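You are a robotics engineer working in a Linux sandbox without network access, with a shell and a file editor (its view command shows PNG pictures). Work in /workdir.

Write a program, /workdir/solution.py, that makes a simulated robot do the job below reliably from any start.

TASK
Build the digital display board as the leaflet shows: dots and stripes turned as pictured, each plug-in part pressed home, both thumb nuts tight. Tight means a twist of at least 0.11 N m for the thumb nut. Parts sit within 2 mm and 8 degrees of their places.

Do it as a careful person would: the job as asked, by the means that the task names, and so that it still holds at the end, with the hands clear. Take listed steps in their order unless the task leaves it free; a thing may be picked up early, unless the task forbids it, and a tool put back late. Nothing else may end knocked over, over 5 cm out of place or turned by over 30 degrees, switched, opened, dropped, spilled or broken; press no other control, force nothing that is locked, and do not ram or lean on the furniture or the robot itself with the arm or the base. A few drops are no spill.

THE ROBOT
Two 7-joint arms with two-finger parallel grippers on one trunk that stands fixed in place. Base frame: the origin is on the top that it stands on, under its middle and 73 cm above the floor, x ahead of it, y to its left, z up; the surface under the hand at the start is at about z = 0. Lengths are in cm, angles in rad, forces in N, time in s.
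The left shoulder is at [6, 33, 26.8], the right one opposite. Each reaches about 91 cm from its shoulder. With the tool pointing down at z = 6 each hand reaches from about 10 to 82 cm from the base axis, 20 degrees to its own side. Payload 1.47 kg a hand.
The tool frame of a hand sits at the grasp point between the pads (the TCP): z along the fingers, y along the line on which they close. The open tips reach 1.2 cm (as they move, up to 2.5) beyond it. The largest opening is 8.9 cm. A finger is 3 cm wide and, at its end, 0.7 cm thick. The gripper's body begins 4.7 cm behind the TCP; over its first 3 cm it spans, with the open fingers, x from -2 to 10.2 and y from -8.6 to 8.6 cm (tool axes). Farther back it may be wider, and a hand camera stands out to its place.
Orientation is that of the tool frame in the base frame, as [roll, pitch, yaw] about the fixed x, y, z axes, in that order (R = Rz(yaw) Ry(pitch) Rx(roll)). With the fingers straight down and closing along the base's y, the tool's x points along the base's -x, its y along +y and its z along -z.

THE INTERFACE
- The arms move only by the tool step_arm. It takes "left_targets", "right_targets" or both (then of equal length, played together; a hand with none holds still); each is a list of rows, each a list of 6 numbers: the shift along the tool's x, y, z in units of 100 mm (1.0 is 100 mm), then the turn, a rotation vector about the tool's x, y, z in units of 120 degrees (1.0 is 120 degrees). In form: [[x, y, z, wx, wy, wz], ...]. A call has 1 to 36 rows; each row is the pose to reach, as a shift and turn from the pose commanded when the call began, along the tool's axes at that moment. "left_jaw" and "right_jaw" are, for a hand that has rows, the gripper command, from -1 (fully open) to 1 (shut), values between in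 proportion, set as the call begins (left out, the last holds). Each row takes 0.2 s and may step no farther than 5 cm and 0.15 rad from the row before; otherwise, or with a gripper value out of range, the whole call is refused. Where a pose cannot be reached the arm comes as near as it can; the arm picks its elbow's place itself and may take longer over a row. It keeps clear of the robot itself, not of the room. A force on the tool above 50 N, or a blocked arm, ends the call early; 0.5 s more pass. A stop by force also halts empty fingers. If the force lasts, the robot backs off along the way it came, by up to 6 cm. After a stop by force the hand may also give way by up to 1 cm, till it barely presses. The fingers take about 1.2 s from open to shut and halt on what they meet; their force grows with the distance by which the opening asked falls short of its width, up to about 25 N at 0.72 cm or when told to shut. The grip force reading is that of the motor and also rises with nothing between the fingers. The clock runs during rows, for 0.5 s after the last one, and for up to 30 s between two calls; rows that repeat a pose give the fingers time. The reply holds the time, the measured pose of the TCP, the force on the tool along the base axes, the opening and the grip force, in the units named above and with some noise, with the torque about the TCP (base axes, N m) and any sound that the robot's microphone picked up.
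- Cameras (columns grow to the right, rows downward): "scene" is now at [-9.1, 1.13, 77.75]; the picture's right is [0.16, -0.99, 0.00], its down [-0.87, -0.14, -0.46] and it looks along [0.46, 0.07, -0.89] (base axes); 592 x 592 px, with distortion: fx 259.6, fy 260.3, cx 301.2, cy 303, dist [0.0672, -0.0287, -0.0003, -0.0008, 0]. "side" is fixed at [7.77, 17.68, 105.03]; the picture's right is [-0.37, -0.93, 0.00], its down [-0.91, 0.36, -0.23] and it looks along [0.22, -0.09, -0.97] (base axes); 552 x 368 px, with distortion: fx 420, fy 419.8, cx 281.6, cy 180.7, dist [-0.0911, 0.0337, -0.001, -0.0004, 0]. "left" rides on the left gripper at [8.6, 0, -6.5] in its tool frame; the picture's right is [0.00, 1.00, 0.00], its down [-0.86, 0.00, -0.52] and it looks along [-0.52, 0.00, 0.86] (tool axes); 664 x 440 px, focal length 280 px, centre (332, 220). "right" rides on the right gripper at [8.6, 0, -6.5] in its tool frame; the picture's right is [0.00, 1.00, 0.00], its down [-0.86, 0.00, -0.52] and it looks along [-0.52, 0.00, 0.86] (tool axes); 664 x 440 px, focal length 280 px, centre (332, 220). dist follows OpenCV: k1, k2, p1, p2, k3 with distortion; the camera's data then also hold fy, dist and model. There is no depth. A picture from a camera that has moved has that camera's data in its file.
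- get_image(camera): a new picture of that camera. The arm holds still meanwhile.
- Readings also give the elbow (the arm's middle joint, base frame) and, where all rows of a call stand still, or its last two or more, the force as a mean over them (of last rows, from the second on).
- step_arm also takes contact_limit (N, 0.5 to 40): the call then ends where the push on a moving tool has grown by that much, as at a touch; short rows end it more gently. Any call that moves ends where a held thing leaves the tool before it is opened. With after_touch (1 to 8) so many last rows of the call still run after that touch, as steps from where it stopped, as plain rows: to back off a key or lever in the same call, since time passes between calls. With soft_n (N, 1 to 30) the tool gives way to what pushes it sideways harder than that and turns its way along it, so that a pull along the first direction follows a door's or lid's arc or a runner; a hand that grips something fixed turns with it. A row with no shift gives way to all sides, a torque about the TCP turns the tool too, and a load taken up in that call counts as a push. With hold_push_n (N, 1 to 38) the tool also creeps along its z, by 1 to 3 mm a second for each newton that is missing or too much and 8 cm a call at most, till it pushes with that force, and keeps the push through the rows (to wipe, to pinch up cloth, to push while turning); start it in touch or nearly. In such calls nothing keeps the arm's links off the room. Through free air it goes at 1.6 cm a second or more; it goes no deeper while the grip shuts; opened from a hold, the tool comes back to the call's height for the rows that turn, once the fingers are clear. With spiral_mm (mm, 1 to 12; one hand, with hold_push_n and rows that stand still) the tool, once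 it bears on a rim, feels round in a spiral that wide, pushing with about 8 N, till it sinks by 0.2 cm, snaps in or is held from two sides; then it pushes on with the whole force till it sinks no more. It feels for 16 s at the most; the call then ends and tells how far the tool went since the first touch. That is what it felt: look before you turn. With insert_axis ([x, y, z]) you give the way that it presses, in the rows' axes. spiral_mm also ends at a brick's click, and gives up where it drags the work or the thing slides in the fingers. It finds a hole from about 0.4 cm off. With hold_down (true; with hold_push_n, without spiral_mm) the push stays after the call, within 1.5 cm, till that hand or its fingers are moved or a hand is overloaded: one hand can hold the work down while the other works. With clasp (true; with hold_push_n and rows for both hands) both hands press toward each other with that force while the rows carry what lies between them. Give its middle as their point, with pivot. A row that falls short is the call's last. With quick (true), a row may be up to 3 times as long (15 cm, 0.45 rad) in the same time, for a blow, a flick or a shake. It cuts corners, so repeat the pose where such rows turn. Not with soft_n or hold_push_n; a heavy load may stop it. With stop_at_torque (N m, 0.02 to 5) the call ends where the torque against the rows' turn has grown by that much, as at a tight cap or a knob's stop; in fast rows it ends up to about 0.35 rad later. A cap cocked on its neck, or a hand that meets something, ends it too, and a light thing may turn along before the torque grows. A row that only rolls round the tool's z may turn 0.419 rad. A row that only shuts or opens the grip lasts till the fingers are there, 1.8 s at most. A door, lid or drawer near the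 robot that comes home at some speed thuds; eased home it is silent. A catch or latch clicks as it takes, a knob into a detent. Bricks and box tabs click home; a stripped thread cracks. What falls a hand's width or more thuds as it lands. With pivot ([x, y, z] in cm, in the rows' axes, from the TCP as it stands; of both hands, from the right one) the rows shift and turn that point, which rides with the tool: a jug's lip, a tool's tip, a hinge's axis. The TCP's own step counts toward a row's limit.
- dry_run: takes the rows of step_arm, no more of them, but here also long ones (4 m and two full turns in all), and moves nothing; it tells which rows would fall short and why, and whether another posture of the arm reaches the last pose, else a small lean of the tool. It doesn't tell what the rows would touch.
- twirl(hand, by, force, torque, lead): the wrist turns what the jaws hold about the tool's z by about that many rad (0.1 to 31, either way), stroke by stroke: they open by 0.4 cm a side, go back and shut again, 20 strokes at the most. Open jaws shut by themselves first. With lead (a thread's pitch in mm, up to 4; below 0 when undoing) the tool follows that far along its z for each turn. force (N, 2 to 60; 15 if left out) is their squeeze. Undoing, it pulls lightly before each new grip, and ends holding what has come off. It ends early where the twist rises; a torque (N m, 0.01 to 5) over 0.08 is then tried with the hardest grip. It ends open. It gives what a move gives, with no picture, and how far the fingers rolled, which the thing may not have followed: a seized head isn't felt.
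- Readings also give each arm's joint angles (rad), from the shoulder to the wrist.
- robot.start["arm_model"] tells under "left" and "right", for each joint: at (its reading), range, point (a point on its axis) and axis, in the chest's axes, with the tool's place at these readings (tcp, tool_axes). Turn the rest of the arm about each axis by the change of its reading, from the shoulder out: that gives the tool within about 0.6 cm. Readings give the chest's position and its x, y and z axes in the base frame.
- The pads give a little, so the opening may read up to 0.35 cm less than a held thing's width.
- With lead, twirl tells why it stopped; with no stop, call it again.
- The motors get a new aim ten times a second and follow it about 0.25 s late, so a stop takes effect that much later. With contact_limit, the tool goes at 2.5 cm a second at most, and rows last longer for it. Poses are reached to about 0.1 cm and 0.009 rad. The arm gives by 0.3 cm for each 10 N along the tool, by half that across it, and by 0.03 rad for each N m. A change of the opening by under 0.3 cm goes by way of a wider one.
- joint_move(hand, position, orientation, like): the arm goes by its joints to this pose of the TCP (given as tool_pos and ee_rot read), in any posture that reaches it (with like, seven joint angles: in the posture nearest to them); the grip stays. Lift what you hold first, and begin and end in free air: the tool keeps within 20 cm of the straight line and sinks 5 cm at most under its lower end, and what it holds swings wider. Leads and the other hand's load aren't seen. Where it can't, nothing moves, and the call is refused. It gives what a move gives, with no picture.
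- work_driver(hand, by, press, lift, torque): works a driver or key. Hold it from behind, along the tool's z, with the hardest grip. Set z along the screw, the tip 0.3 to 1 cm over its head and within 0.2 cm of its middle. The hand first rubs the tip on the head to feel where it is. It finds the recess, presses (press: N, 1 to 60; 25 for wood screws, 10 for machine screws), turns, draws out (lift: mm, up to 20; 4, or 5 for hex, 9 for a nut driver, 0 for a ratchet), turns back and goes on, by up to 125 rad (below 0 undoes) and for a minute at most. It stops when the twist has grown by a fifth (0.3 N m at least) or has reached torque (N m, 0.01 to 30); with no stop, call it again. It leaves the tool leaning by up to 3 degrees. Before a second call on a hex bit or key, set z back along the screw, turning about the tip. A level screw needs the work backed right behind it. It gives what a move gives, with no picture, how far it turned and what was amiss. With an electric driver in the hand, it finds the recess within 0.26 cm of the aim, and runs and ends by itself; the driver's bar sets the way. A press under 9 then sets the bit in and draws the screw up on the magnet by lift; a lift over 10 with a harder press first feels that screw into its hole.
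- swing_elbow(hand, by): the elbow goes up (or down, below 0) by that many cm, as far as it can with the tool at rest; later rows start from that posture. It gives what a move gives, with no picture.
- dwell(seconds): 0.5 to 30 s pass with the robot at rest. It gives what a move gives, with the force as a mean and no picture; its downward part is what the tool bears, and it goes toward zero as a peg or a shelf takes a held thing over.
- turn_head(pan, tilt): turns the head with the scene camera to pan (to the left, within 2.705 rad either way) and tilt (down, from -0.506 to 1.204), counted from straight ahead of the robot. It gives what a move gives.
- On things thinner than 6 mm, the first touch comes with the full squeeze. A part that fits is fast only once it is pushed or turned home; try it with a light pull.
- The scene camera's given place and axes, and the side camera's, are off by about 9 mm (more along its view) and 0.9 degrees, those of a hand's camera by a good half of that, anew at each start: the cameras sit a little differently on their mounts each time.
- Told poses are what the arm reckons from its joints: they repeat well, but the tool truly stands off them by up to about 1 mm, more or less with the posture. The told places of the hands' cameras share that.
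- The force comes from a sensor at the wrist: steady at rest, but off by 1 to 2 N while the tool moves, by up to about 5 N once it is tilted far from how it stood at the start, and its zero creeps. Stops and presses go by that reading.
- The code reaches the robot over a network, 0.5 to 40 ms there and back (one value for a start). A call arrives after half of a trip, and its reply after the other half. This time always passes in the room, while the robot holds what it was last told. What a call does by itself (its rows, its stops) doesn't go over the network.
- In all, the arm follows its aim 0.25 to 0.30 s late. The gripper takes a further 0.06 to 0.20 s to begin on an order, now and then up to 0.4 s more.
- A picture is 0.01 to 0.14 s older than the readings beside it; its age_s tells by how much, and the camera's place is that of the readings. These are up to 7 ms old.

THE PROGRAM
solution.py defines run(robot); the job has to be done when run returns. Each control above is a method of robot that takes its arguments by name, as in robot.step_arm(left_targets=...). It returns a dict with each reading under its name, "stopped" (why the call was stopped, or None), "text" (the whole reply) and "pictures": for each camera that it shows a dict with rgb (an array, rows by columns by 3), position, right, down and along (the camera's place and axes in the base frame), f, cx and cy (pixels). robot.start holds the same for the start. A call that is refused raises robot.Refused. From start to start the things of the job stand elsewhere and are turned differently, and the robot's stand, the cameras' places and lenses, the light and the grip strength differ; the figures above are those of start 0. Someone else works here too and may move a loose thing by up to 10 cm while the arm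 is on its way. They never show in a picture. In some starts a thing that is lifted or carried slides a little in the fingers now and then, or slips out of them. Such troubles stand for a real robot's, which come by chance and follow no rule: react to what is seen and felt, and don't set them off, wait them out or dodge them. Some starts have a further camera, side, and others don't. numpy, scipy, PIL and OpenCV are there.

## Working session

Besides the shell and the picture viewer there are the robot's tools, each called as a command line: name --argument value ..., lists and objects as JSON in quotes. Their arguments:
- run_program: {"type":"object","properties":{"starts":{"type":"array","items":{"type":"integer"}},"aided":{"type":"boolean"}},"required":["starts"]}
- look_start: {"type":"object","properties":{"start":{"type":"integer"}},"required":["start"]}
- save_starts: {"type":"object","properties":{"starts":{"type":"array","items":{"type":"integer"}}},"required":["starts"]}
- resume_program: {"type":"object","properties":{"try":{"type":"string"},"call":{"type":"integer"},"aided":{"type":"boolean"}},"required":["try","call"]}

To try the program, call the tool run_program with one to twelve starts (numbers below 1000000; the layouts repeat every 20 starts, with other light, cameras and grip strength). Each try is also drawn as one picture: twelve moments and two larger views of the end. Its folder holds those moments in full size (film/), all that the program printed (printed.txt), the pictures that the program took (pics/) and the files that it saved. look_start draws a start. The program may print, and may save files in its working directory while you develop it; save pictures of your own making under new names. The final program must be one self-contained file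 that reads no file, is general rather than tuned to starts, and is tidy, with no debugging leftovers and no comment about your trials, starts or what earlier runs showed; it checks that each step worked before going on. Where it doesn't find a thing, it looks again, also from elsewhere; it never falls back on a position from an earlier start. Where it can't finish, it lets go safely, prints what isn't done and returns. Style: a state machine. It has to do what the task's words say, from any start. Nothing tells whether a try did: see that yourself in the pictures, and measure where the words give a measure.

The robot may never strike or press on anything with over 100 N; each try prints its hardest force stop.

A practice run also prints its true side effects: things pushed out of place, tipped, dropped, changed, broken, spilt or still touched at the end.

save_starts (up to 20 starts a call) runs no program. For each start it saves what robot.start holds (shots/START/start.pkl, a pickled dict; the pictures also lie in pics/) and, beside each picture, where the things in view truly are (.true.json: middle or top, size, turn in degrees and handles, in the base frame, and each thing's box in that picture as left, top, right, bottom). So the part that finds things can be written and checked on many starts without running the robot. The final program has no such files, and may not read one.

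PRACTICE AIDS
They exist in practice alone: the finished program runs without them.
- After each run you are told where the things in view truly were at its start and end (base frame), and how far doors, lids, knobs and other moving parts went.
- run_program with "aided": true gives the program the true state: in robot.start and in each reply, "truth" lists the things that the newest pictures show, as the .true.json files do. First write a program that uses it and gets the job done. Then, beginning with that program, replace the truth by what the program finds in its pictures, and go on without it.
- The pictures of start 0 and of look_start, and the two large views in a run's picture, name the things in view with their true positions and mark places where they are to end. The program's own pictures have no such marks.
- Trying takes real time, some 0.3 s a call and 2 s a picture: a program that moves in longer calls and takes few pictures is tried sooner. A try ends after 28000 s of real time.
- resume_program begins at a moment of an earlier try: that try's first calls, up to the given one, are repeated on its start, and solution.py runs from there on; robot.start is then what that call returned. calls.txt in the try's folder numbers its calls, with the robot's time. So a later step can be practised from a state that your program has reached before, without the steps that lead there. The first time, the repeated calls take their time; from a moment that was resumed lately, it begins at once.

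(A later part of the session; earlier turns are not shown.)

```bash
cd /workdir && cat src/g_arm.py exp/log.py
```

```text
# ----------------------------------------------------------------------------
# Moving the arms
# ----------------------------------------------------------------------------

TALLEST, CRUISE_HEIGHT = 4.9, 8.5
ROOM_MARGIN, HAND_MARGIN = 1.2, 0.5
CAMERA_PLACE, CAMERA_TILT = np.array([8.6, 0, -6.4]), 31.2


class Trouble(Exception):
    """A step did not work; the state machine decides how to go on."""


class NoWay(Trouble):
    """An arm can't get to where it should be."""


class Slipped(Trouble):
    """A part has left the fingers."""

    def __init__(self, arm):
        super().__init__("the part slipped out of the fingers")
        self.place = arm.pose[:3, 3]


def between(a, b, shift_step, turn_step, long_way=False):
    """Poses from a (left out) to b, evenly spaced. The turn about the vertical may go the long way round."""
    turn = b[:3, :3] @ a[:3, :3].T
    spin = np.arctan2(turn[1, 0] - turn[0, 1], turn[0, 0] + turn[1, 1])
    tip = rotvec(rot(Z, -np.degrees(spin)) @ turn)
    if long_way:
        spin -= np.copysign(2 * np.pi, spin)
    shift = b[:3, 3] - a[:3, 3]
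    n = int(max(np.linalg.norm(shift) / shift_step, np.hypot(spin, np.linalg.norm(tip)) / turn_step)) + 1
    return [pose(a[:3, 3] + t * shift, rot(Z, np.degrees(t * spin)) @ twist(np.r_[0, 0, 0, t * tip])[:3, :3] @ a[:3, :3])
            for t in np.arange(1, n + 1) / n]


def through(poses, shift_step=3.5, turn_step=0.135):
    return [T for a, b in zip(poses, poses[1:]) for T in between(a, b, shift_step, turn_step)]


def hand_gap(room, poses):
    """The least gap between the room and the hand at any of the poses."""
    poses = np.reshape(poses, (-1, 4, 4))
    return (room.distance(HAND_BALLS[:, :3] @ poses[:, :3, :3].transpose(0, 2, 1) + poses[:, None, :3, 3]) - HAND_BALLS[:, 3]).min()


def lowest(T, balls=HAND_BALLS):
    return (apply(T, balls[:, :3])[:, 2] - balls[:, 3]).min()


def way_up(room, T, height=CRUISE_HEIGHT):
    """Poses from T to one where the whole hand is above that height; near the mast they also lead away from it."""
    rise = max(0.0, height - lowest(T))
    for away in (0, 3, 6, 9):
        way = [T, shifted(T, min(rise, 2.5) * Z), shifted(T, rise * Z + away * unit(T[:3, 3] * [1, 1, 0]))]
        if T[0, 3] > 22 or hand_gap(room, through(way, 1.0)) > min(2 * HAND_MARGIN, hand_gap(room, way[:2]) - 0.1):
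            return way if away else way[::2]
    return way


def looking(point, distance, side, lean, off=0.0):
    """The tool pose whose camera sees the point from that distance, `off` degrees from its axis away from the fingers."""
    R = downward(side, lean)
    ray = R @ rot(Y, off - CAMERA_TILT) @ Z
    return pose(np.asarray(point) - distance * ray - R @ CAMERA_PLACE, R)


class Arm:
    def __init__(self, rig, name):
        self.rig, self.name = rig, name
        self.chain = Chain(rig.reading["arm_model"][name], np.array(rig.reading["chest position"]))
        self.camera = Camera(rig.reading["pictures"][name], self.pose)
        self.aim = self.pose
        self.held, self.held_width = None, 0.0
        self.parked, self.unreached = None, []

    def _read(self, key):
        return np.array(self.rig.reading[f"{self.name}_{key}"], float)

    pose = property(lambda self: pose(self._read("tool_pos"), Rotation.from_euler("xyz", self._read("ee_rot")).as_matrix()))
    joints = property(lambda self: self._read("joint angles"))
    opening = property(lambda self: float(self._read("opening")))
    force = property(lambda self: self._read("ft_force"))
    torque = property(lambda self: self._read("ft_torque"))
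    other = property(lambda self: self.rig.arms["right" if self.name == "left" else "left"])

    def look(self):
        """A view from the hand's camera. The arm rests in free air then, so later moves count from where it truly stands."""
        self.aim = self.pose
        picture = self.rig.robot.get_image(camera=self.name)["pictures"][self.name]
        return View(picture, self.camera, self.pose, self.opening, self.balls_in_sight(), self.held)

    def holds(self, width):
        return width - min(0.35, 0.6 * width) < self.opening < width + 0.15

    def balls_in_sight(self):
        """Spheres (x, y, z, radius) round what the camera may see of the arms."""
        centres, radii = self.spheres(self.joints)
        others, _ = self.other.spheres(self.other.joints)
        return np.vstack([np.c_[centres[0], radii][:-len(HAND_BALLS) - 4], np.c_[others[0], radii + 1.5]])

    # -- plain moves

    def follow(self, poses, width=None, rest=0, **options):
        """Go through the poses, one to a row. Tells why the robot stopped, if it did."""
        poses = list(poses) + [poses[-1]] * rest
        if width is not None:
            options[f"{self.name}_jaw"] = float(np.clip(1 - 2 * width / FULL_OPENING, -1, 1))
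        while poses:
            rows = []
            for T in poses[:36]:
                step = inv(self.aim) @ T
                turn = rotvec(step[:3, :3])
                if rows and np.linalg.norm(turn) > 2.9:
                    break
                rows.append([float(v) for v in np.r_[step[:3, 3] / 10, turn / np.radians(120)]])
            stopped = self.rig.call("step_arm", **{f"{self.name}_targets": rows}, **options)["stopped"]
            if stopped and "line" in stopped:
                line = through([self.aim, self.aim, *poses[:len(rows)]], 0.02)
                self.aim = min(line, key=lambda T: np.linalg.norm(T[:3, 3] - self._read("tool_pos")))
            else:
                self.aim = self.pose if stopped else poses[len(rows) - 1]
            poses = poses[len(rows):]
            if self.held and not self.holds(self.held_width):
                raise Slipped(self)
            if stopped:
                return stopped
        return None

    def glide(self, *poses, step=3.5, **options):
        return self.follow(through([self.aim, *poses], step), **options)

    def stay(self, rows=1, **options):
        return self.follow([self.aim] * rows, **options)

    # -- moves that keep clear of the room

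    def spheres(self, q):
        centres, radii = self.chain.spheres(q)
        tools = self.chain.tool_at(q)
        hand = np.einsum("nab,kb->nka", tools[:, :3, :3], HAND_BALLS[:, :3]) + tools[:, None, :3, 3]
        return np.concatenate([centres, hand], 1), np.r_[radii, HAND_BALLS[:, 3]]

    def clearance(self, q):
        """The least gap, at each posture, to the room, the arm's own upper part and the other arm as it will stand by then."""
        centres, radii = self.spheres(q)
        gaps = self.rig.room.distance(centres) - radii
        links = slice(2, -len(HAND_BALLS))
        gap = np.minimum(gaps[:, links].min(1), gaps[:, links.stop:].min(1) + ROOM_MARGIN - HAND_MARGIN)
        gap = np.minimum(gap, self.rig.relief.under_balls(centres[:, links], radii[links]).min(1) + 0.5)
        hand = len(radii) - len(HAND_BALLS) - 4
        own = np.linalg.norm(centres[:, hand:, None] - centres[:, None, :5], axis=-1) - radii[hand:, None] - radii[:5]
        gap = np.minimum(gap, own.min((1, 2)) + 1.5)
        other = self.other
        others, other_radii = other.spheres(other.parked if other is self.rig.busy and other.parked is not None else other.joints)
        apart = cdist(centres.reshape(-1, 3), others[0]).reshape(len(centres), len(radii), -1) - radii[:, None] - other_radii
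        return np.minimum(gap, apart.min((1, 2)))

    def headroom(self, T, width=None):
        """How far the hand at T, with what it holds, is above anything that may stand on the table."""
        tips = [(x, y, fingertip(w)) for w in (self.opening, self.opening if width is None else width)
                for x in (-1.6, 1.6) for y in (-w / 2 - 0.7, w / 2 + 0.7)]
        if self.held:
            tips += list(apply(self.held[1], self.held[0].shape.corners))
        return min(apply(T, tips)[:, 2].min(), lowest(T, HAND_BALLS[:-HAND_TIPS])) - TALLEST

    def track(self, q, poses):
        """The postures (n x rows x 7) that the arm takes along the poses from the postures q, and which get through."""
        q = np.atleast_2d(q)
        path, good = [], np.ones(len(q), bool)
        for T in poses:
            after, reached = self.chain.solve(np.tile(T, (len(q), 1, 1)), q, rounds=8)
            good &= reached & (self.chain.slack(after) > 0.02) & (np.abs(after - q).max(1) < 0.8)
            path.append(after)
            q = after
            if not good.any():
                break
        return np.stack(path, 1), good

    def strain(self, q, poses):
        """How awkward it is to go through the poses from each of the postures q; infinite where it can't be done."""
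        path, good = self.track(q, poses)
        if not good.any():
            return np.full(len(good), np.inf)
        gap = self.clearance(path.reshape(-1, 7)).reshape(len(path), -1).min(1)
        slack = self.chain.slack(path).min(1)
        cost = (np.abs(path[:, -1, 2]) + 0.5 * np.abs(path[:, -1, 4]) + np.maximum(0, 5 - gap)
                + 8 * np.maximum(0, 0.2 - slack))
        return np.where(good & (gap > ROOM_MARGIN), cost, np.inf)

    def best_postures(self, poses):
        """Postures above the first pose from which all the poses are reached, the easiest first, and their strain."""
        way = way_up(self.rig.room, poses[0])
        q = self.chain.postures(poses[0]) if hand_gap(self.rig.room, poses) > HAND_MARGIN else np.zeros((0, 7))
        if len(q):
            path, good = self.track(q, through(way))
            q = path[good, -1]
        if not len(q):
            return q, np.zeros(0)
        cost = self.strain(q, way[-1:] + through([*way[::-1], *poses[1:]]))
        order = [i for i in np.argsort(cost) if np.isfinite(cost[i])]
        return q[order], cost[order]

    def reach_cost(self, *poses):
        for T in self.unreached:
            apart = difference(T, poses[0])
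            if np.linalg.norm(apart[:2]) < 2 and abs(apart[2]) < 6 and np.linalg.norm(apart[3:]) < 0.3:
                return np.inf
        cost = self.best_postures(poses)[1]
        return cost[0] if len(cost) else np.inf

    def _safe(self, path):
        """Whether a path of postures keeps its distance, or at least comes no closer than it starts."""
        gap = self.clearance(np.vstack([self.joints, path]))
        return gap.min() > min(ROOM_MARGIN, gap[0] - 0.15)

    def _go(self, poses, **options):
        stopped = self.follow(poses, **options)
        if stopped or np.linalg.norm(self.pose[:3, 3] - poses[-1][:3, 3]) > 0.6:
            raise Trouble(f"the {self.name} arm did not get through: {stopped or 'it fell short'}")

    def rise(self):
        way = way_up(self.rig.room, self.pose)
        if way[-1][2, 3] > self.pose[2, 3] + 0.3:
            self._go(through(way))

    def travel(self, target, then=(), width=None):
        """Go to the target, in a posture from which the poses `then` can be reached; over the top unless the straight way is free."""
        postures, costs = self.best_postures([target, *then])
        up, down = way_up(self.rig.room, self.pose), way_up(self.rig.room, target)[::-1]
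        routes = [through(up) + between(up[-1], down[0], 3.5, 0.135, way) + through(down) for way in (False, True)]
        if min(self.headroom(T, width) for T in through([self.pose, self.pose, target], 1.5, 0.1)) > -0.15:
            routes.insert(0, through([self.pose, target]))
        for route in routes:
            path, good = self.track(self.joints, route)
            if good[0] and self._safe(path[0]):
                cost = self.strain(path[:, -1], [target] + through([target, *then]))[0]
                if cost < (costs[0] + 1.2 if len(costs) else np.inf):
                    return self._go(route, width=width, rest=1)
        if len(postures):
            self.rise()
        if not any(self._swing(q) for q in postures[:4]):
            self.unreached += [target, *then]
            raise NoWay(f"the {self.name} arm finds no free way to {target[:3, 3].round(1)}")
        return self._go(through([self.pose, *down]), width=width, rest=1)

    def approach(self, target, then=(), width=None):
        """Go to a pose among the things on the table; the last stretch is slow and ends at a touch."""
        way = way_up(self.rig.room, target, lowest(target) - self.headroom(target, width))[::-1]
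        self.travel(way[0], [*way[1:], *then], width)
        if way[0][2, 3] > target[2, 3] + 0.02:
            self._go(through(way, 0.5), contact_limit=6, rest=1)

    def travel_to_any(self, ways, width=None):
        """Go to the first pose of the handiest of the ways, each a list of poses, and give that way."""
        turns = [np.linalg.norm(rotvec((inv(self.aim) @ way[0])[:3, :3])) for way in ways]
        costs = np.array([self.reach_cost(*way) for way in ways]) + turns
        for i in np.argsort(costs)[:min(4, np.isfinite(costs).sum())]:
            try:
                self.travel(ways[i][0], ways[i][1:], width)
                return ways[i]
            except NoWay:
                pass
        raise NoWay(f"the {self.name} arm reaches none of the places that it should go to")

    def park(self, places):
        """Get out of the other arm's way, in the same posture each time."""
        self.rise()
        if self.parked is None or not self._swing(self.parked):
            self.travel_to_any([[T] for T in places])
            self.parked = self.joints

    def _swing(self, goal):
        """Change to a posture by the joints, straight or by way of a raised one."""
        start = self.joints
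        middle = (start + goal) / 2
        raised = middle - [0, 0.3, 0, 0.1, 0, 0, 0]
        ahead = np.r_[self.chain.postures(pose(self.chain.shoulder + [30, -0.15 * self.chain.shoulder[1], -3], downward(0)))[0, :6], middle[6]]
        for stops in ([goal], [raised, goal], [ahead, goal]):
            path = np.vstack([np.linspace(a, b, 30) for a, b in zip([start] + stops, stops)])
            centres, radii = self.spheres(path)
            if self._safe(path) and (centres[:, :, 2] - radii).min() > CRUISE_HEIGHT - 2.5:
                try:
                    for q in stops:
                        self._joint_move(q)
                    return True
                except self.rig.robot.Refused:
                    start = self.joints
        return False

    def _joint_move(self, q):
        T = self.chain.tool_at(q)[0]
        reply = self.rig.call("joint_move", hand=self.name, position=T[:3, 3].tolist(), like=q.tolist(),
                              orientation=Rotation.from_matrix(T[:3, :3]).as_euler("xyz").tolist())
        self.aim = self.pose if reply["stopped"] else T
        if reply["stopped"]:
            raise Trouble(f"the {self.name} arm was stopped: {reply['stopped']}")


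class Rig:
    """The robot with its latest readings, and the room as far as it is known."""

    def __init__(self, robot):
        self.robot, self.reading = robot, robot.start
        self.room = self.relief = self.busy = None
        self.snaps = 0
        self.arms = {name: Arm(self, name) for name in ("left", "right")}

    def call(self, control, **arguments):
        self.reading = getattr(self.robot, control)(**arguments)
        self.snaps += bool(re.search(r"heard:.*snap", self.reading["text"]))
        return self.reading

import pickle as _pickle, time as _time, io as _io, os as _os, traceback as _tb, builtins as _b
_LOG=[None]
def note(*a):
    with open('log.txt','a') as f: _b.print('  .',*a,file=f)
def print(*a,**k):
    _b.print(*a,**k)
    with open('log.txt','a') as f: _b.print('!!',*a,file=f)
_SHORT={'digit module':'digit','colon module':'colon','orange relay':'relay','buzzer module':'buzzer','white fuse':'fuse','coin cell':'cell','white spacer':'spacer','red window pane':'pane'}
class Logged:
    """dev only: logs every call, keeps the data of every picture"""
    def __init__(s,robot):
        s._r=robot; s.start=dict(robot.start)
        if 'arm_model' not in s.start:
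            s.start['arm_model']=_pickle.load(open('/workdir/shots/0/start.pkl','rb'))['arm_model']
        s.start['pictures']=dict(s.start.get('pictures') or {})
        for k in ('left','right'):
            if k not in s.start['pictures']: s.start['pictures'][k]=robot.get_image(camera=k)['pictures'][k]
        _pickle.dump({k:v for k,v in s.start.items()},open('start.pkl','wb'))
        s.Refused=robot.Refused; s.meta=[]; s.last=robot.start; s.tag=''; s.n=0; s.job=None; s.err=''
    def say(s,*a):
        with open('log.txt','a') as f: _b.print(*a,file=f)
    def __getattr__(s,name):
        def f(**kw):
            try: r=getattr(s._r,name)(**kw)
            except s.Refused as e:
                s.say('   REFUSED',name,e); raise
            s.n+=1
            if name=='get_image':
                c=kw['camera']; p=dict(r['pictures'][c]); p.pop('rgb'); L=s.last; a=s.job and s.job.rig.arms.get(c)
                s.meta.append(dict(p,cam=c,tag=s.tag,call=s.n,T={k:pose(L[k+'_tool_pos'],Rotation.from_euler('xyz',L[k+'_ee_rot']).as_matrix()) for k in ('left','right')},w={k:L[k+'_opening'] for k in ('left','right')},q={k:L[k+'_joint angles'] for k in ('left','right')},truth=r.get('truth'),
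                    held=a and a.held and (a.held[0].name,a.held[1]),state=s.state))
                _pickle.dump(s.meta,open('meta.pkl','wb')); s.say(f'   #{s.n} pic {len(s.meta)-1} {c}',s.err)
            elif 't' in r:
                s.last=r; h=kw.get('hand') or ('left' if 'left_targets' in kw else 'right' if 'right_targets' in kw else s.__dict__.get('h','right')); s.h=h
                extra=[l for l in r['text'].split('\n') if not l.startswith(('t:','left_','right_','chest','head','left joints','right joints','hardest'))]
                o=' '.join(f"{k.split('_')[-1][:3]}={round(v,2) if isinstance(v,float) else v}" for k,v in kw.items() if not k.endswith('targets') and k not in ('hand','position','orientation','like'))
                st=(r['stopped'] or '').replace('; the commanded pose is now the measured one','').replace(f' ({h} hand)','').replace('stopped in ','').split('; the comm')[0].replace('the force on the tool changed by as much as was asked','touch')
                s.say(f"   #{s.n} {r['t']:.0f} {name[:2]} {h[0]}{len(kw.get(h+'_targets',[]))} {o} p={r[h+'_tool_pos']} F={r[h+'_ft_force']} w={r[h+'_opening']}".replace(', ',','),st,' | '.join(x for x in extra if x!=r['stopped'] and not x.startswith('stopped')))
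            return r
        return f
def _named():
    d={'BOARD':BOARD,'FOAM':FOAM,'RACK':RACK,'LEAFLET':LEAFLET,'BARE':BARE}
    d.update({'K'+k:v for k,v in KINDS.items()}); d.update({'S'+x.label:x for x in SEATS}); return d
def _save(job,state,f):
    """the job's state as plain data"""
    t=job.table; names={id(v):k for k,v in _named().items()}
    P=lambda p:(p.kind.name,p.pose,p.leaning,p.score,p.match,p.share,p.inspected)
    m=job.move
    _pickle.dump(dict(state=state.name,fix={names[id(k)]:v for k,v in t.fixtures.items()},loose=[P(p) for p in t.loose],seated={k.label:v for k,v in t.seated.items()},
        cam={a.name:(a.camera.error,a.camera.casts,a.camera.told_mount,a.aim,a.held and (a.held[0].name,a.held[1]),a.held_width,a.parked) for a in job.arms},busy=job.rig.busy.name,seat=job.seat and job.seat.label,
        part=job.part and P(job.part),part_i=t.loose.index(job.part) if job.part in t.loose else None,move=m and dict(vars(m),arm=m.arm.name),hints=job.hints,setbacks=job.setbacks,moves=job.moves,snapped=job.snapped,
        tight=[x.label for x in job.tight],reading={k:v for k,v in job.rig.reading.items() if k not in ('pictures','truth')}),open(f,'wb'))
def _restore(job,f):
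    d=_pickle.load(open(f,'rb')); N=_named(); t=job.table=Table(d['fix']['BOARD']); t.fixtures={N[k]:v for k,v in d['fix'].items()}
    P=lambda p:Part(KINDS[p[0]],*p[1:])
    t.loose=[P(p) for p in d['loose']]; t.seated={N['S'+k]:v for k,v in d['seated'].items()}
    for a in job.arms:
        a.camera.error,a.camera.casts,a.camera.told_mount,a.aim,h,a.held_width,a.parked=d['cam'][a.name]; a.held=h and (KINDS[h[0]],h[1]); job.board_views[a]=[]
    job.rig.busy=job.rig.arms[d['busy']]; job.seat=d['seat'] and N['S'+d['seat']]
    job.part=t.loose[d['part_i']] if d['part_i'] is not None else d['part'] and P(d['part'])
    job.move=d['move'] and Move(**dict(d['move'],arm=job.rig.arms[d['move']['arm']]))
    job.hints,job.setbacks,job.moves,job.snapped=d['hints'],d['setbacks'],d['moves'],d['snapped']; job.tight={N['S'+k] for k in d['tight']}
    job.update_room(); return State[d['state']],d
def _leans(T): R=T[:3,:3]; return f'{heading(R[:,0]):.0f}/{np.degrees(np.arctan2(R[2,0],-R[2,2])):.0f}/{np.degrees(np.arcsin(R[2,1])):.0f}'
_look=Arm.look
def _noted_look(a):
    d=difference(a.pose,a.aim); a.rig.robot.err=f'e={d[:3].round(2)} {(1000*d[3:]).round().astype(int)}'; return _look(a)
Arm.look=_noted_look
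RESUME=None; STOP_AFTER=None
def run(robot):
    cv2.setNumThreads(1); _os.makedirs('st',exist_ok=True)
    rb=Logged(robot); job=rb.job=Job(rb); state=State.FIND_BOARD; k=0; cpu={}
    if RESUME: state,_=_restore(job,RESUME)
    while state is not State.DONE:
        rb.state=k; rb.tag=f"{state.name} {job.seat.label if job.seat else ''}"; m=job.move
        if job.table and len(job.board_views)==2: _save(job,state,f'st/{k}.pkl')
        rb.say(f'[{k}] call {rb.n} {rb.tag}',f'{m.arm.name} cost {m.cost:.1f} w {m.width:.1f} gap {m.gap} {_leans(m.start@m.hold)} > {_leans(m.goal@m.hold)} seats={m.seats} at {m.start[:3,3].round(1)}' if state is State.PICK else '')
        t=_time.process_time(); name=state.name
        try: state=job.step(state)
        except Exception:
            print('CRASH in',rb.tag,_tb.format_exc()[-700:]); break
        cpu[name]=cpu.get(name,0)+_time.process_time()-t; k+=1
        if STOP_AFTER and state is State.CHOOSE and any(x.label==STOP_AFTER for x in job.table.seated): break
    rb.say('cpu',{k:round(v) for k,v in cpu.items()})
    _b.print('t',rb.last['t'],'pics',len(rb.meta),'cpu',round(sum(cpu.values())),'MB',__import__('resource').getrusage(0).ru_maxrss//1024)
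```

```bash
cd /workdir && cat src/i_parts.py src/h_scene.py
```

```text
# ----------------------------------------------------------------------------
# Finding the parts
# ----------------------------------------------------------------------------

SMALL_KINDS = [kind for kind in KINDS.values() if kind.name != "pane"]
PART_PAINTS = {PAINTS.index(paint) for kind in SMALL_KINDS for solid in kind.body.solids for paint in solid.paints}
PART_COSTS = COSTS[[look_of(paint, upward) for paint in PART_PAINTS for upward in (0, 1)]].min(0)
BELIEVABLE, SURE = 0.7, 1.2


@dataclass(eq=False)
class Part:
    """A part as the pictures show it: `score` tells of its colours, `match` of those per pixel, `share` of its edges."""

    kind: Kind
    pose: np.ndarray
    leaning: bool = False
    score: float = 0.0
    match: float = 0.0
    share: float = 0.0
    inspected: bool = False

    middle = property(lambda self: apply(self.pose, self.kind.middle))
    thing = property(lambda self: (self.kind.shape, self.pose))
    belief = property(lambda self: self.match * self.share * (2 if self.kind.name == "cell" and self.share > 0.4 else 1))
    merit = property(lambda self: self.score * (0.5 + self.share) * (0.9 if self.leaning else 1.05 if self.pose[2, 2] > 0.99 else 1))

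    def overlaps(self, other):
        points = apply(inv(other.pose) @ self.pose, self.kind.body.skin(0.3)[0])
        return np.mean(other.kind.body.distance(points) < -0.05) > 0.1 or np.linalg.norm(self.middle - other.middle) < 0.4


def misfit(part, place):
    """How far a part's middle is from where it would be at a place, and by how many degrees it is turned from it."""
    kind = part.kind
    turn = min(np.linalg.norm(rotvec((inv(place @ T) @ part.pose)[:3, :3])) for T in kind.same)
    if kind.name == "buzzer" or kind.spins > 2:
        turn = min(turn, np.radians(min(angle_between((place @ T)[:3, 2], part.pose[:3, 2]) for T in kind.same)))
    return part.middle - apply(place, kind.middle), np.degrees(turn)


class Relief:
    """The height of the things on the table, on a fine grid."""

    STEP, UNIT, CORNER, SIZE = 0.1, 0.025, np.array([-8.0, -68.0]), np.array([800, 1300])

    def __init__(self, things, under=None):
        self.heights = np.zeros(self.SIZE, np.uint8) if under is None else under.heights.copy()
        self.widened = {0: self.heights}
        for shape, T in things:
            for solid in shape.solids:
                if not solid.flat:
                    self._add(apply(T, solid.corners), solid.normals @ T[:3, :3].T, solid.offsets, T[:3, 3])

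    def _add(self, corners, normals, offsets, origin):
        cells = (corners[:, :2] - self.CORNER) / self.STEP
        low, high = np.maximum(np.floor(cells.min(0)), 0).astype(int), np.minimum(np.ceil(cells.max(0)) + 1, self.SIZE).astype(int)
        if (high <= low).any():
            return
        mask = np.zeros(high - low, np.uint8)
        cv2.fillConvexPoly(mask, cv2.convexHull(np.round((cells - low)[:, ::-1] * 8).astype(np.int32)), 1, shift=3)
        places = (np.argwhere(mask) + low) * self.STEP + self.CORNER
        up = normals[:, 2] > 0.2
        tops = (((offsets + normals @ origin)[up] - places @ normals[up, :2].T) / normals[up, 2]).min(1)
        window = self.heights[low[0]:high[0], low[1]:high[1]]
        window[mask > 0] = np.maximum(window[mask > 0], np.round(np.minimum(tops, corners[:, 2].max()) / self.UNIT).clip(0, 255))

    def cells(self, points):
        i, j = (np.clip((points[..., k] - self.CORNER[k]) / self.STEP + 0.5, 0, self.SIZE[k] - 1).astype(np.int32) for k in (0, 1))
        return i * np.int32(self.SIZE[1]) + j

    def over(self, cells, margin):
        """The greatest height within the margin round each cell; the least for a margin below 0."""
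        n = round(margin / self.STEP)
        if n not in self.widened:
            brush = cv2.getStructuringElement(cv2.MORPH_ELLIPSE if abs(n) < 7 else cv2.MORPH_RECT, (2 * abs(n) + 1,) * 2)
            self.widened[n] = (cv2.dilate if n > 0 else cv2.erode)(self.heights, brush)
        return self.widened[n].ravel()[cells] * np.float32(self.UNIT)

    def at(self, points, margin=0.0):
        return self.over(self.cells(points), margin)

    def under_balls(self, centres, radii):
        """How far each of the spheres (... x k x 3) is above the things."""
        cells = self.cells(centres)
        return np.stack([centres[..., k, 2] - np.maximum(self.over(cells[..., k], np.ceil(1.2 * r) / 2) + r, self.over(cells[..., k], np.ceil(r)) + 0.7 * r)
                         for k, r in enumerate(radii)], -1)


def best_views(views, point, radius, count):
    """The views that show the most of what lies round the point."""
    ring = point + np.c_[circle(0, 0, radius, 8), np.zeros(8)]
    worth = np.array([view.sees(ring).mean() ** 2 / np.sum((view.eye[:3, 3] - point) ** 2) for view in views])
    return [views[i] for i in np.argsort(-worth)[:count] if worth[i] >= 0.15 * worth.max()]


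def around(things, point, radius):
    return [(shape, T) for shape, T in things if shape.distance(apply(inv(T), point)) < radius]


def lying_poses(kind, rest, point):
    """Poses of a part in one of its rests, round about a point of the surface that bears it."""
    upright = abs(rest[2, 2]) > 0.99
    turns = [0] if kind.round and upright else np.arange(0, 360 if not upright or kind.spins == 1 else 180, 20 if kind.body.radius < 1.6 else 15)
    steps = np.linspace(-0.5, 0.5, 3 if kind.body.radius < 1.3 else 5) * kind.body.radius
    poses = np.repeat([pose(point, rot(Z, turn)) @ rest for turn in turns], len(steps) ** 2, 0)
    poses[:, :2, 3] += np.tile([(x, y) for x in steps for y in steps], (len(turns), 1))
    return poses


def lookalikes(kind, T, leaning):
    """The poses in which the part's body fills the same room as at T; unless it leans, only those that rest as T does."""
    turns = range(0, 360 // kind.spins, 15 if kind.round else 180)
    flips = [np.eye(3), rot(np.cross(T[2, :3], Z) + 1e-6 * X, 180) @ rot(Z, 180) if kind.round else rot(X, 180)][:2 - kind.flips]
    poses = np.array([T @ kind.turned(flip @ rot(Z, turn)) for turn in turns for flip in flips])
    return poses if leaning else poses[np.abs(poses[:, 2, 2] - T[2, 2]) < 0.2]


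def play_of(kind, T, leaning, shift, turn):
    """How a part may move from T: a round one that lies on its side may also roll."""
    if leaning:
        return free(shift, turn)
    rolls = kind.round and kind.pins and abs(T[2, 2]) < 0.1
    return np.vstack([level(shift, turn), np.r_[0, 0, 0, turn * T[:3, 2]]])[:3 + bool(rolls)]


def weighed(views, kind, T, leaning, share):
    (score,), (area,) = likeness(views, kind.shape, T, min(0.07 * max(1, kind.body.radius / 3), 0.2), shaded=True)
    return Part(kind, T, leaning, score, score / (area + 1), share)


def fitted(views, kind, T, leaning, others):
    """The part that fits the pictures best near the pose T, either resting as in T or leaning on something."""
    play = play_of(kind, T, leaning, 0.2, 0.25 / max(kind.body.radius, 2))
    step = 0.2 * max(1, kind.body.radius / 4)
    T = climb(lambda poses: likeness(views, kind.body, poses, step)[0], T, apply(T, kind.middle), play, 7 if leaning else 4, 64 if leaning else 40)
    T = snug(views, kind.body, T, play / 2, (3, 2.5), others)[0]
    poses = lookalikes(kind, T, leaning)
    parts = []
    for T in poses[np.argsort(-likeness(views, kind.shape, poses, step / 2.5, shaded=True)[0])[:1 if kind.round else 2]]:
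        T, share = snug(views, kind.body, T, play_of(kind, T, leaning, 0.1, 0.1), (2, 1.5), others)
        parts.append(weighed(views, kind, T, leaning, share))
    return max(parts, key=lambda part: part.merit)


def recognise(views, kinds, point, relief, others):
    """The parts that may explain the pictures round a point, the best first."""
    floors = {round(float(relief.at(point, margin)), 1) for margin in (-0.8, 0, 0.8)}
    starts = []
    for kind in kinds:
        for rest in kind.rests:
            for floor in floors:
                poses = lying_poses(kind, rest, np.r_[point[:2], floor])
                scores = likeness(views[:3], kind.body, poses, 0.3 if kind.body.radius < 1.5 else 0.42)[0]
                starts.append((scores.max(), kind, poses[scores.argmax()]))
    starts = sorted(starts, key=lambda start: -start[0])[:5]
    starts = [(kind, T) for score, kind, T in starts if score > 0.6 * starts[0][0]]
    parts = [fitted(views, kind, T, False, others) for kind, T in starts]
    if any(shape.distance(apply(inv(T), point)) < 2 for shape, T in others):
        parts += [fitted(views, kind, T, True, others) for kind, T in starts[:2]]
    return sorted(parts, key=lambda part: -part.merit)


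def plan_round(centre, length, width):
    return centre * [1, 1, 0] + np.stack(np.meshgrid(np.arange(-length, length, 0.25), np.arange(-width, width, 0.25), [0.0], indexing="ij"), -1)[:, :, 0]


class Table:
    """What is known of the things on the table."""

    def __init__(self, board):
        self.fixtures = {BOARD: board}
        self.loose, self.seated = [], {}

    board = property(lambda self: self.fixtures[BOARD])
    parts = property(lambda self: self.loose + [Part(seat.kind, self.board @ place) for seat, place in self.seated.items()])

    def things(self, without=()):
        parts = sorted((part for part in self.parts if part not in without), key=lambda part: part.middle[2])
        return list(self.fixtures.items()) + [part.thing for part in parts]

    def relief(self, without=()):
        return Relief([thing for thing in self.things(without) if thing[0] is not LEAFLET])

    def find_fixtures(self, views):
        for shape, model, headings in ((LEAFLET, LEAFLET, range(-40, 41, 4)), (FOAM, FOAM, range(0, 360, 5)), (RACK, FULL_RACK, range(0, 360, 5))):
            self.fixtures.pop(shape, None)
            for view in views:
                view.expect(self.things())
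            T, share = seek(views, model, headings)
            if share > 0.25:
                self.fixtures[shape] = T
        self.fixtures = dict(sorted(self.fixtures.items(), key=lambda item: item[0] is not LEAFLET))

    def adjust_fixture(self, shape, views, shift=0.15):
        """Fit a fixture to new pictures, since each arm and posture has its own small error."""
        T = self.fixtures[shape]
        others = [part.thing for part in self.parts if shape.distance(apply(inv(T), part.middle)) < 2]
        T, share = snug(views, shape, T, level(shift, 0.005), (5, 3, 2, 1.5), others)
        if share > 0.3:
            self.fixtures[shape] = T
        return share

    def follow_fixture(self, shape, views):
        """Find a fixture that has been moved."""
        T = self.fixtures.pop(shape)
        for view in views:
            view.expect(list(self.fixtures.items()))
        found, share = seek(views, shape)
        self.fixtures[shape] = found if share > 0.4 else T
        note("follow", share)
        return share > 0.4

    def map(self, views):
        """Find all the things anew."""
        self.loose = []
        if self.adjust_fixture(BOARD, best_views(views, self.board[:3, 3], 6, 4)) < 0.3:
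            self.follow_fixture(BOARD, views)
        self.find_fixtures(views)
        self.find_at_home(views)
        for least in (1.2, 0.5):
            if self.missing():
                self.find_parts(views, plan_round(self.board[:3, 3], 30, 48), least)

    def remap(self, views, point, radius):
        """Find anew the parts round a point."""
        for least in (1.2, 0.5):
            if self.missing():
                self.find_parts(views, plan_round(point, radius, radius), least)

    def doubtful(self):
        """The parts not yet seen from close by that may be taken for what they are not."""
        def spare(kind):
            return self.count(kind) > sum(seat.kind is kind for seat in SEATS)

        return sorted((part for part in self.loose if not part.inspected and (part.belief < SURE or spare(part.kind))), key=lambda part: part.belief)

    def count(self, kind):
        return sum(part.kind is kind and part.belief > SURE for part in self.loose) + sum(seat.kind is kind for seat in self.seated)

    def missing(self):
        return [kind for kind in SMALL_KINDS if self.count(kind) < sum(seat.kind is kind for seat in SEATS)]

    def _admit(self, part):
        if part.belief < BELIEVABLE or any(part.overlaps(other) for other in self.parts):
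            return False
        self.loose.append(part)
        return True

    def _expect(self, views):
        for view in views:
            view.expect(list(self.fixtures.items()))
            for part in self.parts:
                view.overlook(part.kind.shape.solids, part.pose)

    def find_at_home(self, views):
        """Look for parts where the rack keeps them."""
        for name, home in HOMES.items():
            kind = KINDS[name]
            if RACK in self.fixtures and not any(part.kind is kind for part in self.parts):
                T = self.fixtures[RACK] @ home
                near = best_views(views, T[:3, 3], kind.body.radius / 2, 4)
                self._expect(near)
                self._admit(fitted(near, kind, T, name != "pane", [(RACK, self.fixtures[RACK])]))

    def find_parts(self, views, places, least=1.2):
        """Add the parts that the views show at the places (n x m x 3), wherever the known things leave pixels unexplained."""
        self._expect(views)
        ground = Relief([thing for thing in self.fixtures.items() if thing[0] is not LEAFLET])
        points = places + (ground.at(places)[..., None] + 0.65) * Z
        lookups = []
        for view in views:
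            at = view.offsets(view.project(points))
            weight = ~view.blocked.ravel()[at] * (20 / np.linalg.norm(points - view.eye[:3, 3], axis=2)) ** 4
            lookups.append((view, at, weight.astype(np.float32)))
        untried = (STAND.distance(points) > 0.6) & (points[..., 0] > 1)
        seen = sum(weight for *_, weight in lookups) + 0.1
        for _ in range(4 + places.size // 4000):
            odd = sum(weight * np.clip(view.ground.ravel()[at] - PART_COSTS[view.bins.ravel()[at]], -2, 4) for view, at, weight in lookups)
            odd = cv2.GaussianBlur(odd / seen, (0, 0), 1.3) * untried
            if odd.max() < least:
                break
            point = points.reshape(-1, 3)[odd.argmax()]
            untried &= np.linalg.norm(points - point, axis=2) > 0.8
            kinds = [kind for kind in SMALL_KINDS if kind.name != "cell" or kind in self.missing()]
            found = recognise(best_views(views, point, 1.0, 4), kinds, point, ground, around(self.things(), point, 4))
            if found and self._admit(found[0]):
                for view in views:
                    view.overlook(found[0].kind.shape.solids, found[0].pose)

    def review(self, views, part, afresh=False):
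        """Fit a known part to new pictures; `afresh` also weighs its other rests. Gives None and forgets it if it's gone."""
        self.loose.remove(part)
        self._expect(views)
        others = around(self.things(), part.middle, 2 + part.kind.body.radius)
        found = [fitted(views, part.kind, part.pose, part.leaning, others)]
        if part.kind in SMALL_KINDS and (afresh or found[0].belief < SURE):
            ground = Relief([thing for thing in self.fixtures.items() if thing[0] is not LEAFLET])
            found += recognise(views, [part.kind] if found[0].belief > 1.5 else SMALL_KINDS, part.middle, ground, others)
        best = max(found, key=lambda part: part.merit)
        best.inspected = afresh
        if best.kind.name == "buzzer" and min(best.pose[2, 2], part.pose[2, 2]) > 0.97:  # its pins are hidden
            best.pose = best.pose @ pose(R=rot(Z, heading(part.pose[:3, 0]) - heading(best.pose[:3, 0])))
        note("review", part.kind.name, "->", best.kind.name, best.middle.round(2), f"up {best.pose[2, 2]:.2f} yaw {heading(best.pose[:3, 0]):.0f} m {best.match:.1f} s {best.share:.2f} l {best.leaning:d}",
             "moved", (best.middle - part.middle).round(2))
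        return best if self._admit(best) else None

    def _sighting(self, views, kind, T, play, others):
        T, share = snug(views, kind.body, T, play, (4, 3, 2, 1.5), others)
        return weighed(views, kind, T, False, share)

    def track(self, part, T, view, earlier):
        """Where a part is that was last seen at T, from a new view and earlier ones; None if it has moved."""
        self.loose.remove(part)
        self._expect([view])
        others = around(self.things(), part.middle, 2 + part.kind.body.radius)
        self.loose.append(part)
        seen = self._sighting([view], part.kind, T, level(0.12, 0.02), others)
        note("track", (seen.pose - T)[:3, 3].round(2), f"m {seen.match:.1f} s {seen.share:.2f}")
        if seen.match < 0.3 or seen.share < 0.3:
            return None
        if earlier:
            return snug([view, *earlier], part.kind.body, seen.pose, np.vstack([level(0.05, 0.02), 0.03 * np.eye(6)[2]]), (2, 1.5), others)[0]
        return seen.pose

    def shows(self, views, kind, T):
        """Whether the views show a part of that kind at the pose T."""
        self._expect(views)
        seen = self._sighting(views, kind, T, level(0.06, 0.02), around(self.things(), T[:3, 3], 2 + kind.body.radius))
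        note("shows", (seen.pose - T)[:3, 3].round(2), f"m {seen.match:.1f} s {seen.share:.2f}")
        return seen.match > 0.3 and seen.share > 0.45 and np.linalg.norm((seen.pose - T)[:3, 3]) < 0.15

# ----------------------------------------------------------------------------
# Finding the fixtures
# ----------------------------------------------------------------------------

FACING_ROBOT = rot(Z, -90)
PLAN_STEP = 0.5
PLAN = np.stack(np.meshgrid(np.arange(-5, 70, PLAN_STEP), np.arange(-65, 60, PLAN_STEP), [0.0], indexing="ij"), -1)[:, :, 0]


def rough_board(pictures):
    """Where pictures of any camera show a green board with a navy rim, or None."""
    green, navy, bare = np.zeros((3, *PLAN.shape[:2]), np.float32)
    for picture in pictures:
        local = apply(inv(told_pose(picture)), PLAN + 1.3 * Z)
        flat = local[..., :2] / np.maximum(local[..., 2:], 1)
        square = np.sum(flat ** 2, -1, keepdims=True)
        k1, k2 = picture.get("dist", (0, 0))[:2]
        pixels = flat * (1 + k1 * square + k2 * square ** 2) * picture["f"] + [picture["cx"], picture["cy"]]
        pixels = np.where((square < 2.2) & (local[..., 2:] > 1), pixels, -9).astype(np.float32)
        colour = log_colour(np.asarray(picture["rgb"]))
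        a, b = cv2.split(cv2.remap(colour[..., :2] - colour_cast(colour), pixels, None, cv2.INTER_LINEAR))
        green += (a < -0.15) & (b > 0.05)
        navy += (a < -0.08) & (b < -0.15)
        bare += (a > 0.13) & (b > 0.18)

    def within(layer, length, width):
        size = int(length / PLAN_STEP) | 1, int(width / PLAN_STEP) | 1
        return cv2.boxFilter(layer, -1, size, normalize=False, borderType=cv2.BORDER_CONSTANT) * PLAN_STEP ** 2

    score = (2 * within(green, 19, 12) - within(green, 29, 20) + 2 * (within(navy, 24, 14) - within(navy, 17, 10))
             - within(bare, 22, 12))
    return pose(PLAN.reshape(-1, 3)[score.argmax()], FACING_ROBOT) if score.max() > 25 else None


def evidence(views, paint, z):
    """For each point of the plan at the height z, how much better the paint explains it than what is known so far."""
    total, count = np.zeros((2, *PLAN.shape[:2]), np.float32)
    for view in views:
        at = view.offsets(view.project(PLAN + z * Z))
        bins = view.bins.ravel()[at]
        weight = (bins != BLIND) * (20 / np.linalg.norm(PLAN - view.eye[:3, 3], axis=2)) ** 4
        total += weight * (view.ground.ravel()[at] - COSTS[look_of(paint, 1), bins])
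        count += weight
    return total / (count + 0.05)


def seek(views, shape, headings=range(0, 360, 5)):
    """Where a large thing stands on the table, and the share of its edges that are found there."""
    points, areas, paints = shape.skin(0.5)
    low = (areas[:, 2] > 0) & (points[:, 2] < 4)
    layers = {layer: evidence(views, *layer) for layer in set(zip(paints[low], np.round(points[low, 2] + 0.01)))}
    half = int(np.linalg.norm(points[low], axis=1).max() / PLAN_STEP) + 6
    starts = []
    for degrees in headings:
        cells = np.round(points @ rot(Z, degrees)[:2].T / PLAN_STEP).astype(int) + half
        score = 0
        for (paint, z), layer in layers.items():
            stencil = np.zeros((2 * half + 1, 2 * half + 1), np.float32)
            chosen = low & (paints == paint) & (np.round(points[:, 2] + 0.01) == z)
            np.add.at(stencil, tuple(cells[chosen].T), areas[chosen, 2])
            stencil -= 0.8 * cv2.GaussianBlur(stencil, (0, 0), 3)
            score = score + cv2.filter2D(layer, -1, stencil, borderType=cv2.BORDER_CONSTANT)
        starts.append((score.max(), pose(PLAN.reshape(-1, 3)[score.argmax()], rot(Z, degrees))))
    fits = []
    for _ in range(2):
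        if starts:
            T = max(starts, key=lambda start: start[0])[1]
            starts = [start for start in starts if angle_between(start[1][:3, 0], T[:3, 0]) > 45]
            near = sorted(views, key=lambda view: -view.sees(apply(T, points[low][::7])).sum())[:5]
            T = climb(lambda poses: likeness(near, shape, poses, 0.6)[0], T, T[:3, 3], level(0.5, 0.04), 6, 60)
            fits.append(snug(near, shape, T, level(0.3, 0.02), (5, 3, 2, 1.5)))
    return max(fits, key=lambda fit: fit[1])
```

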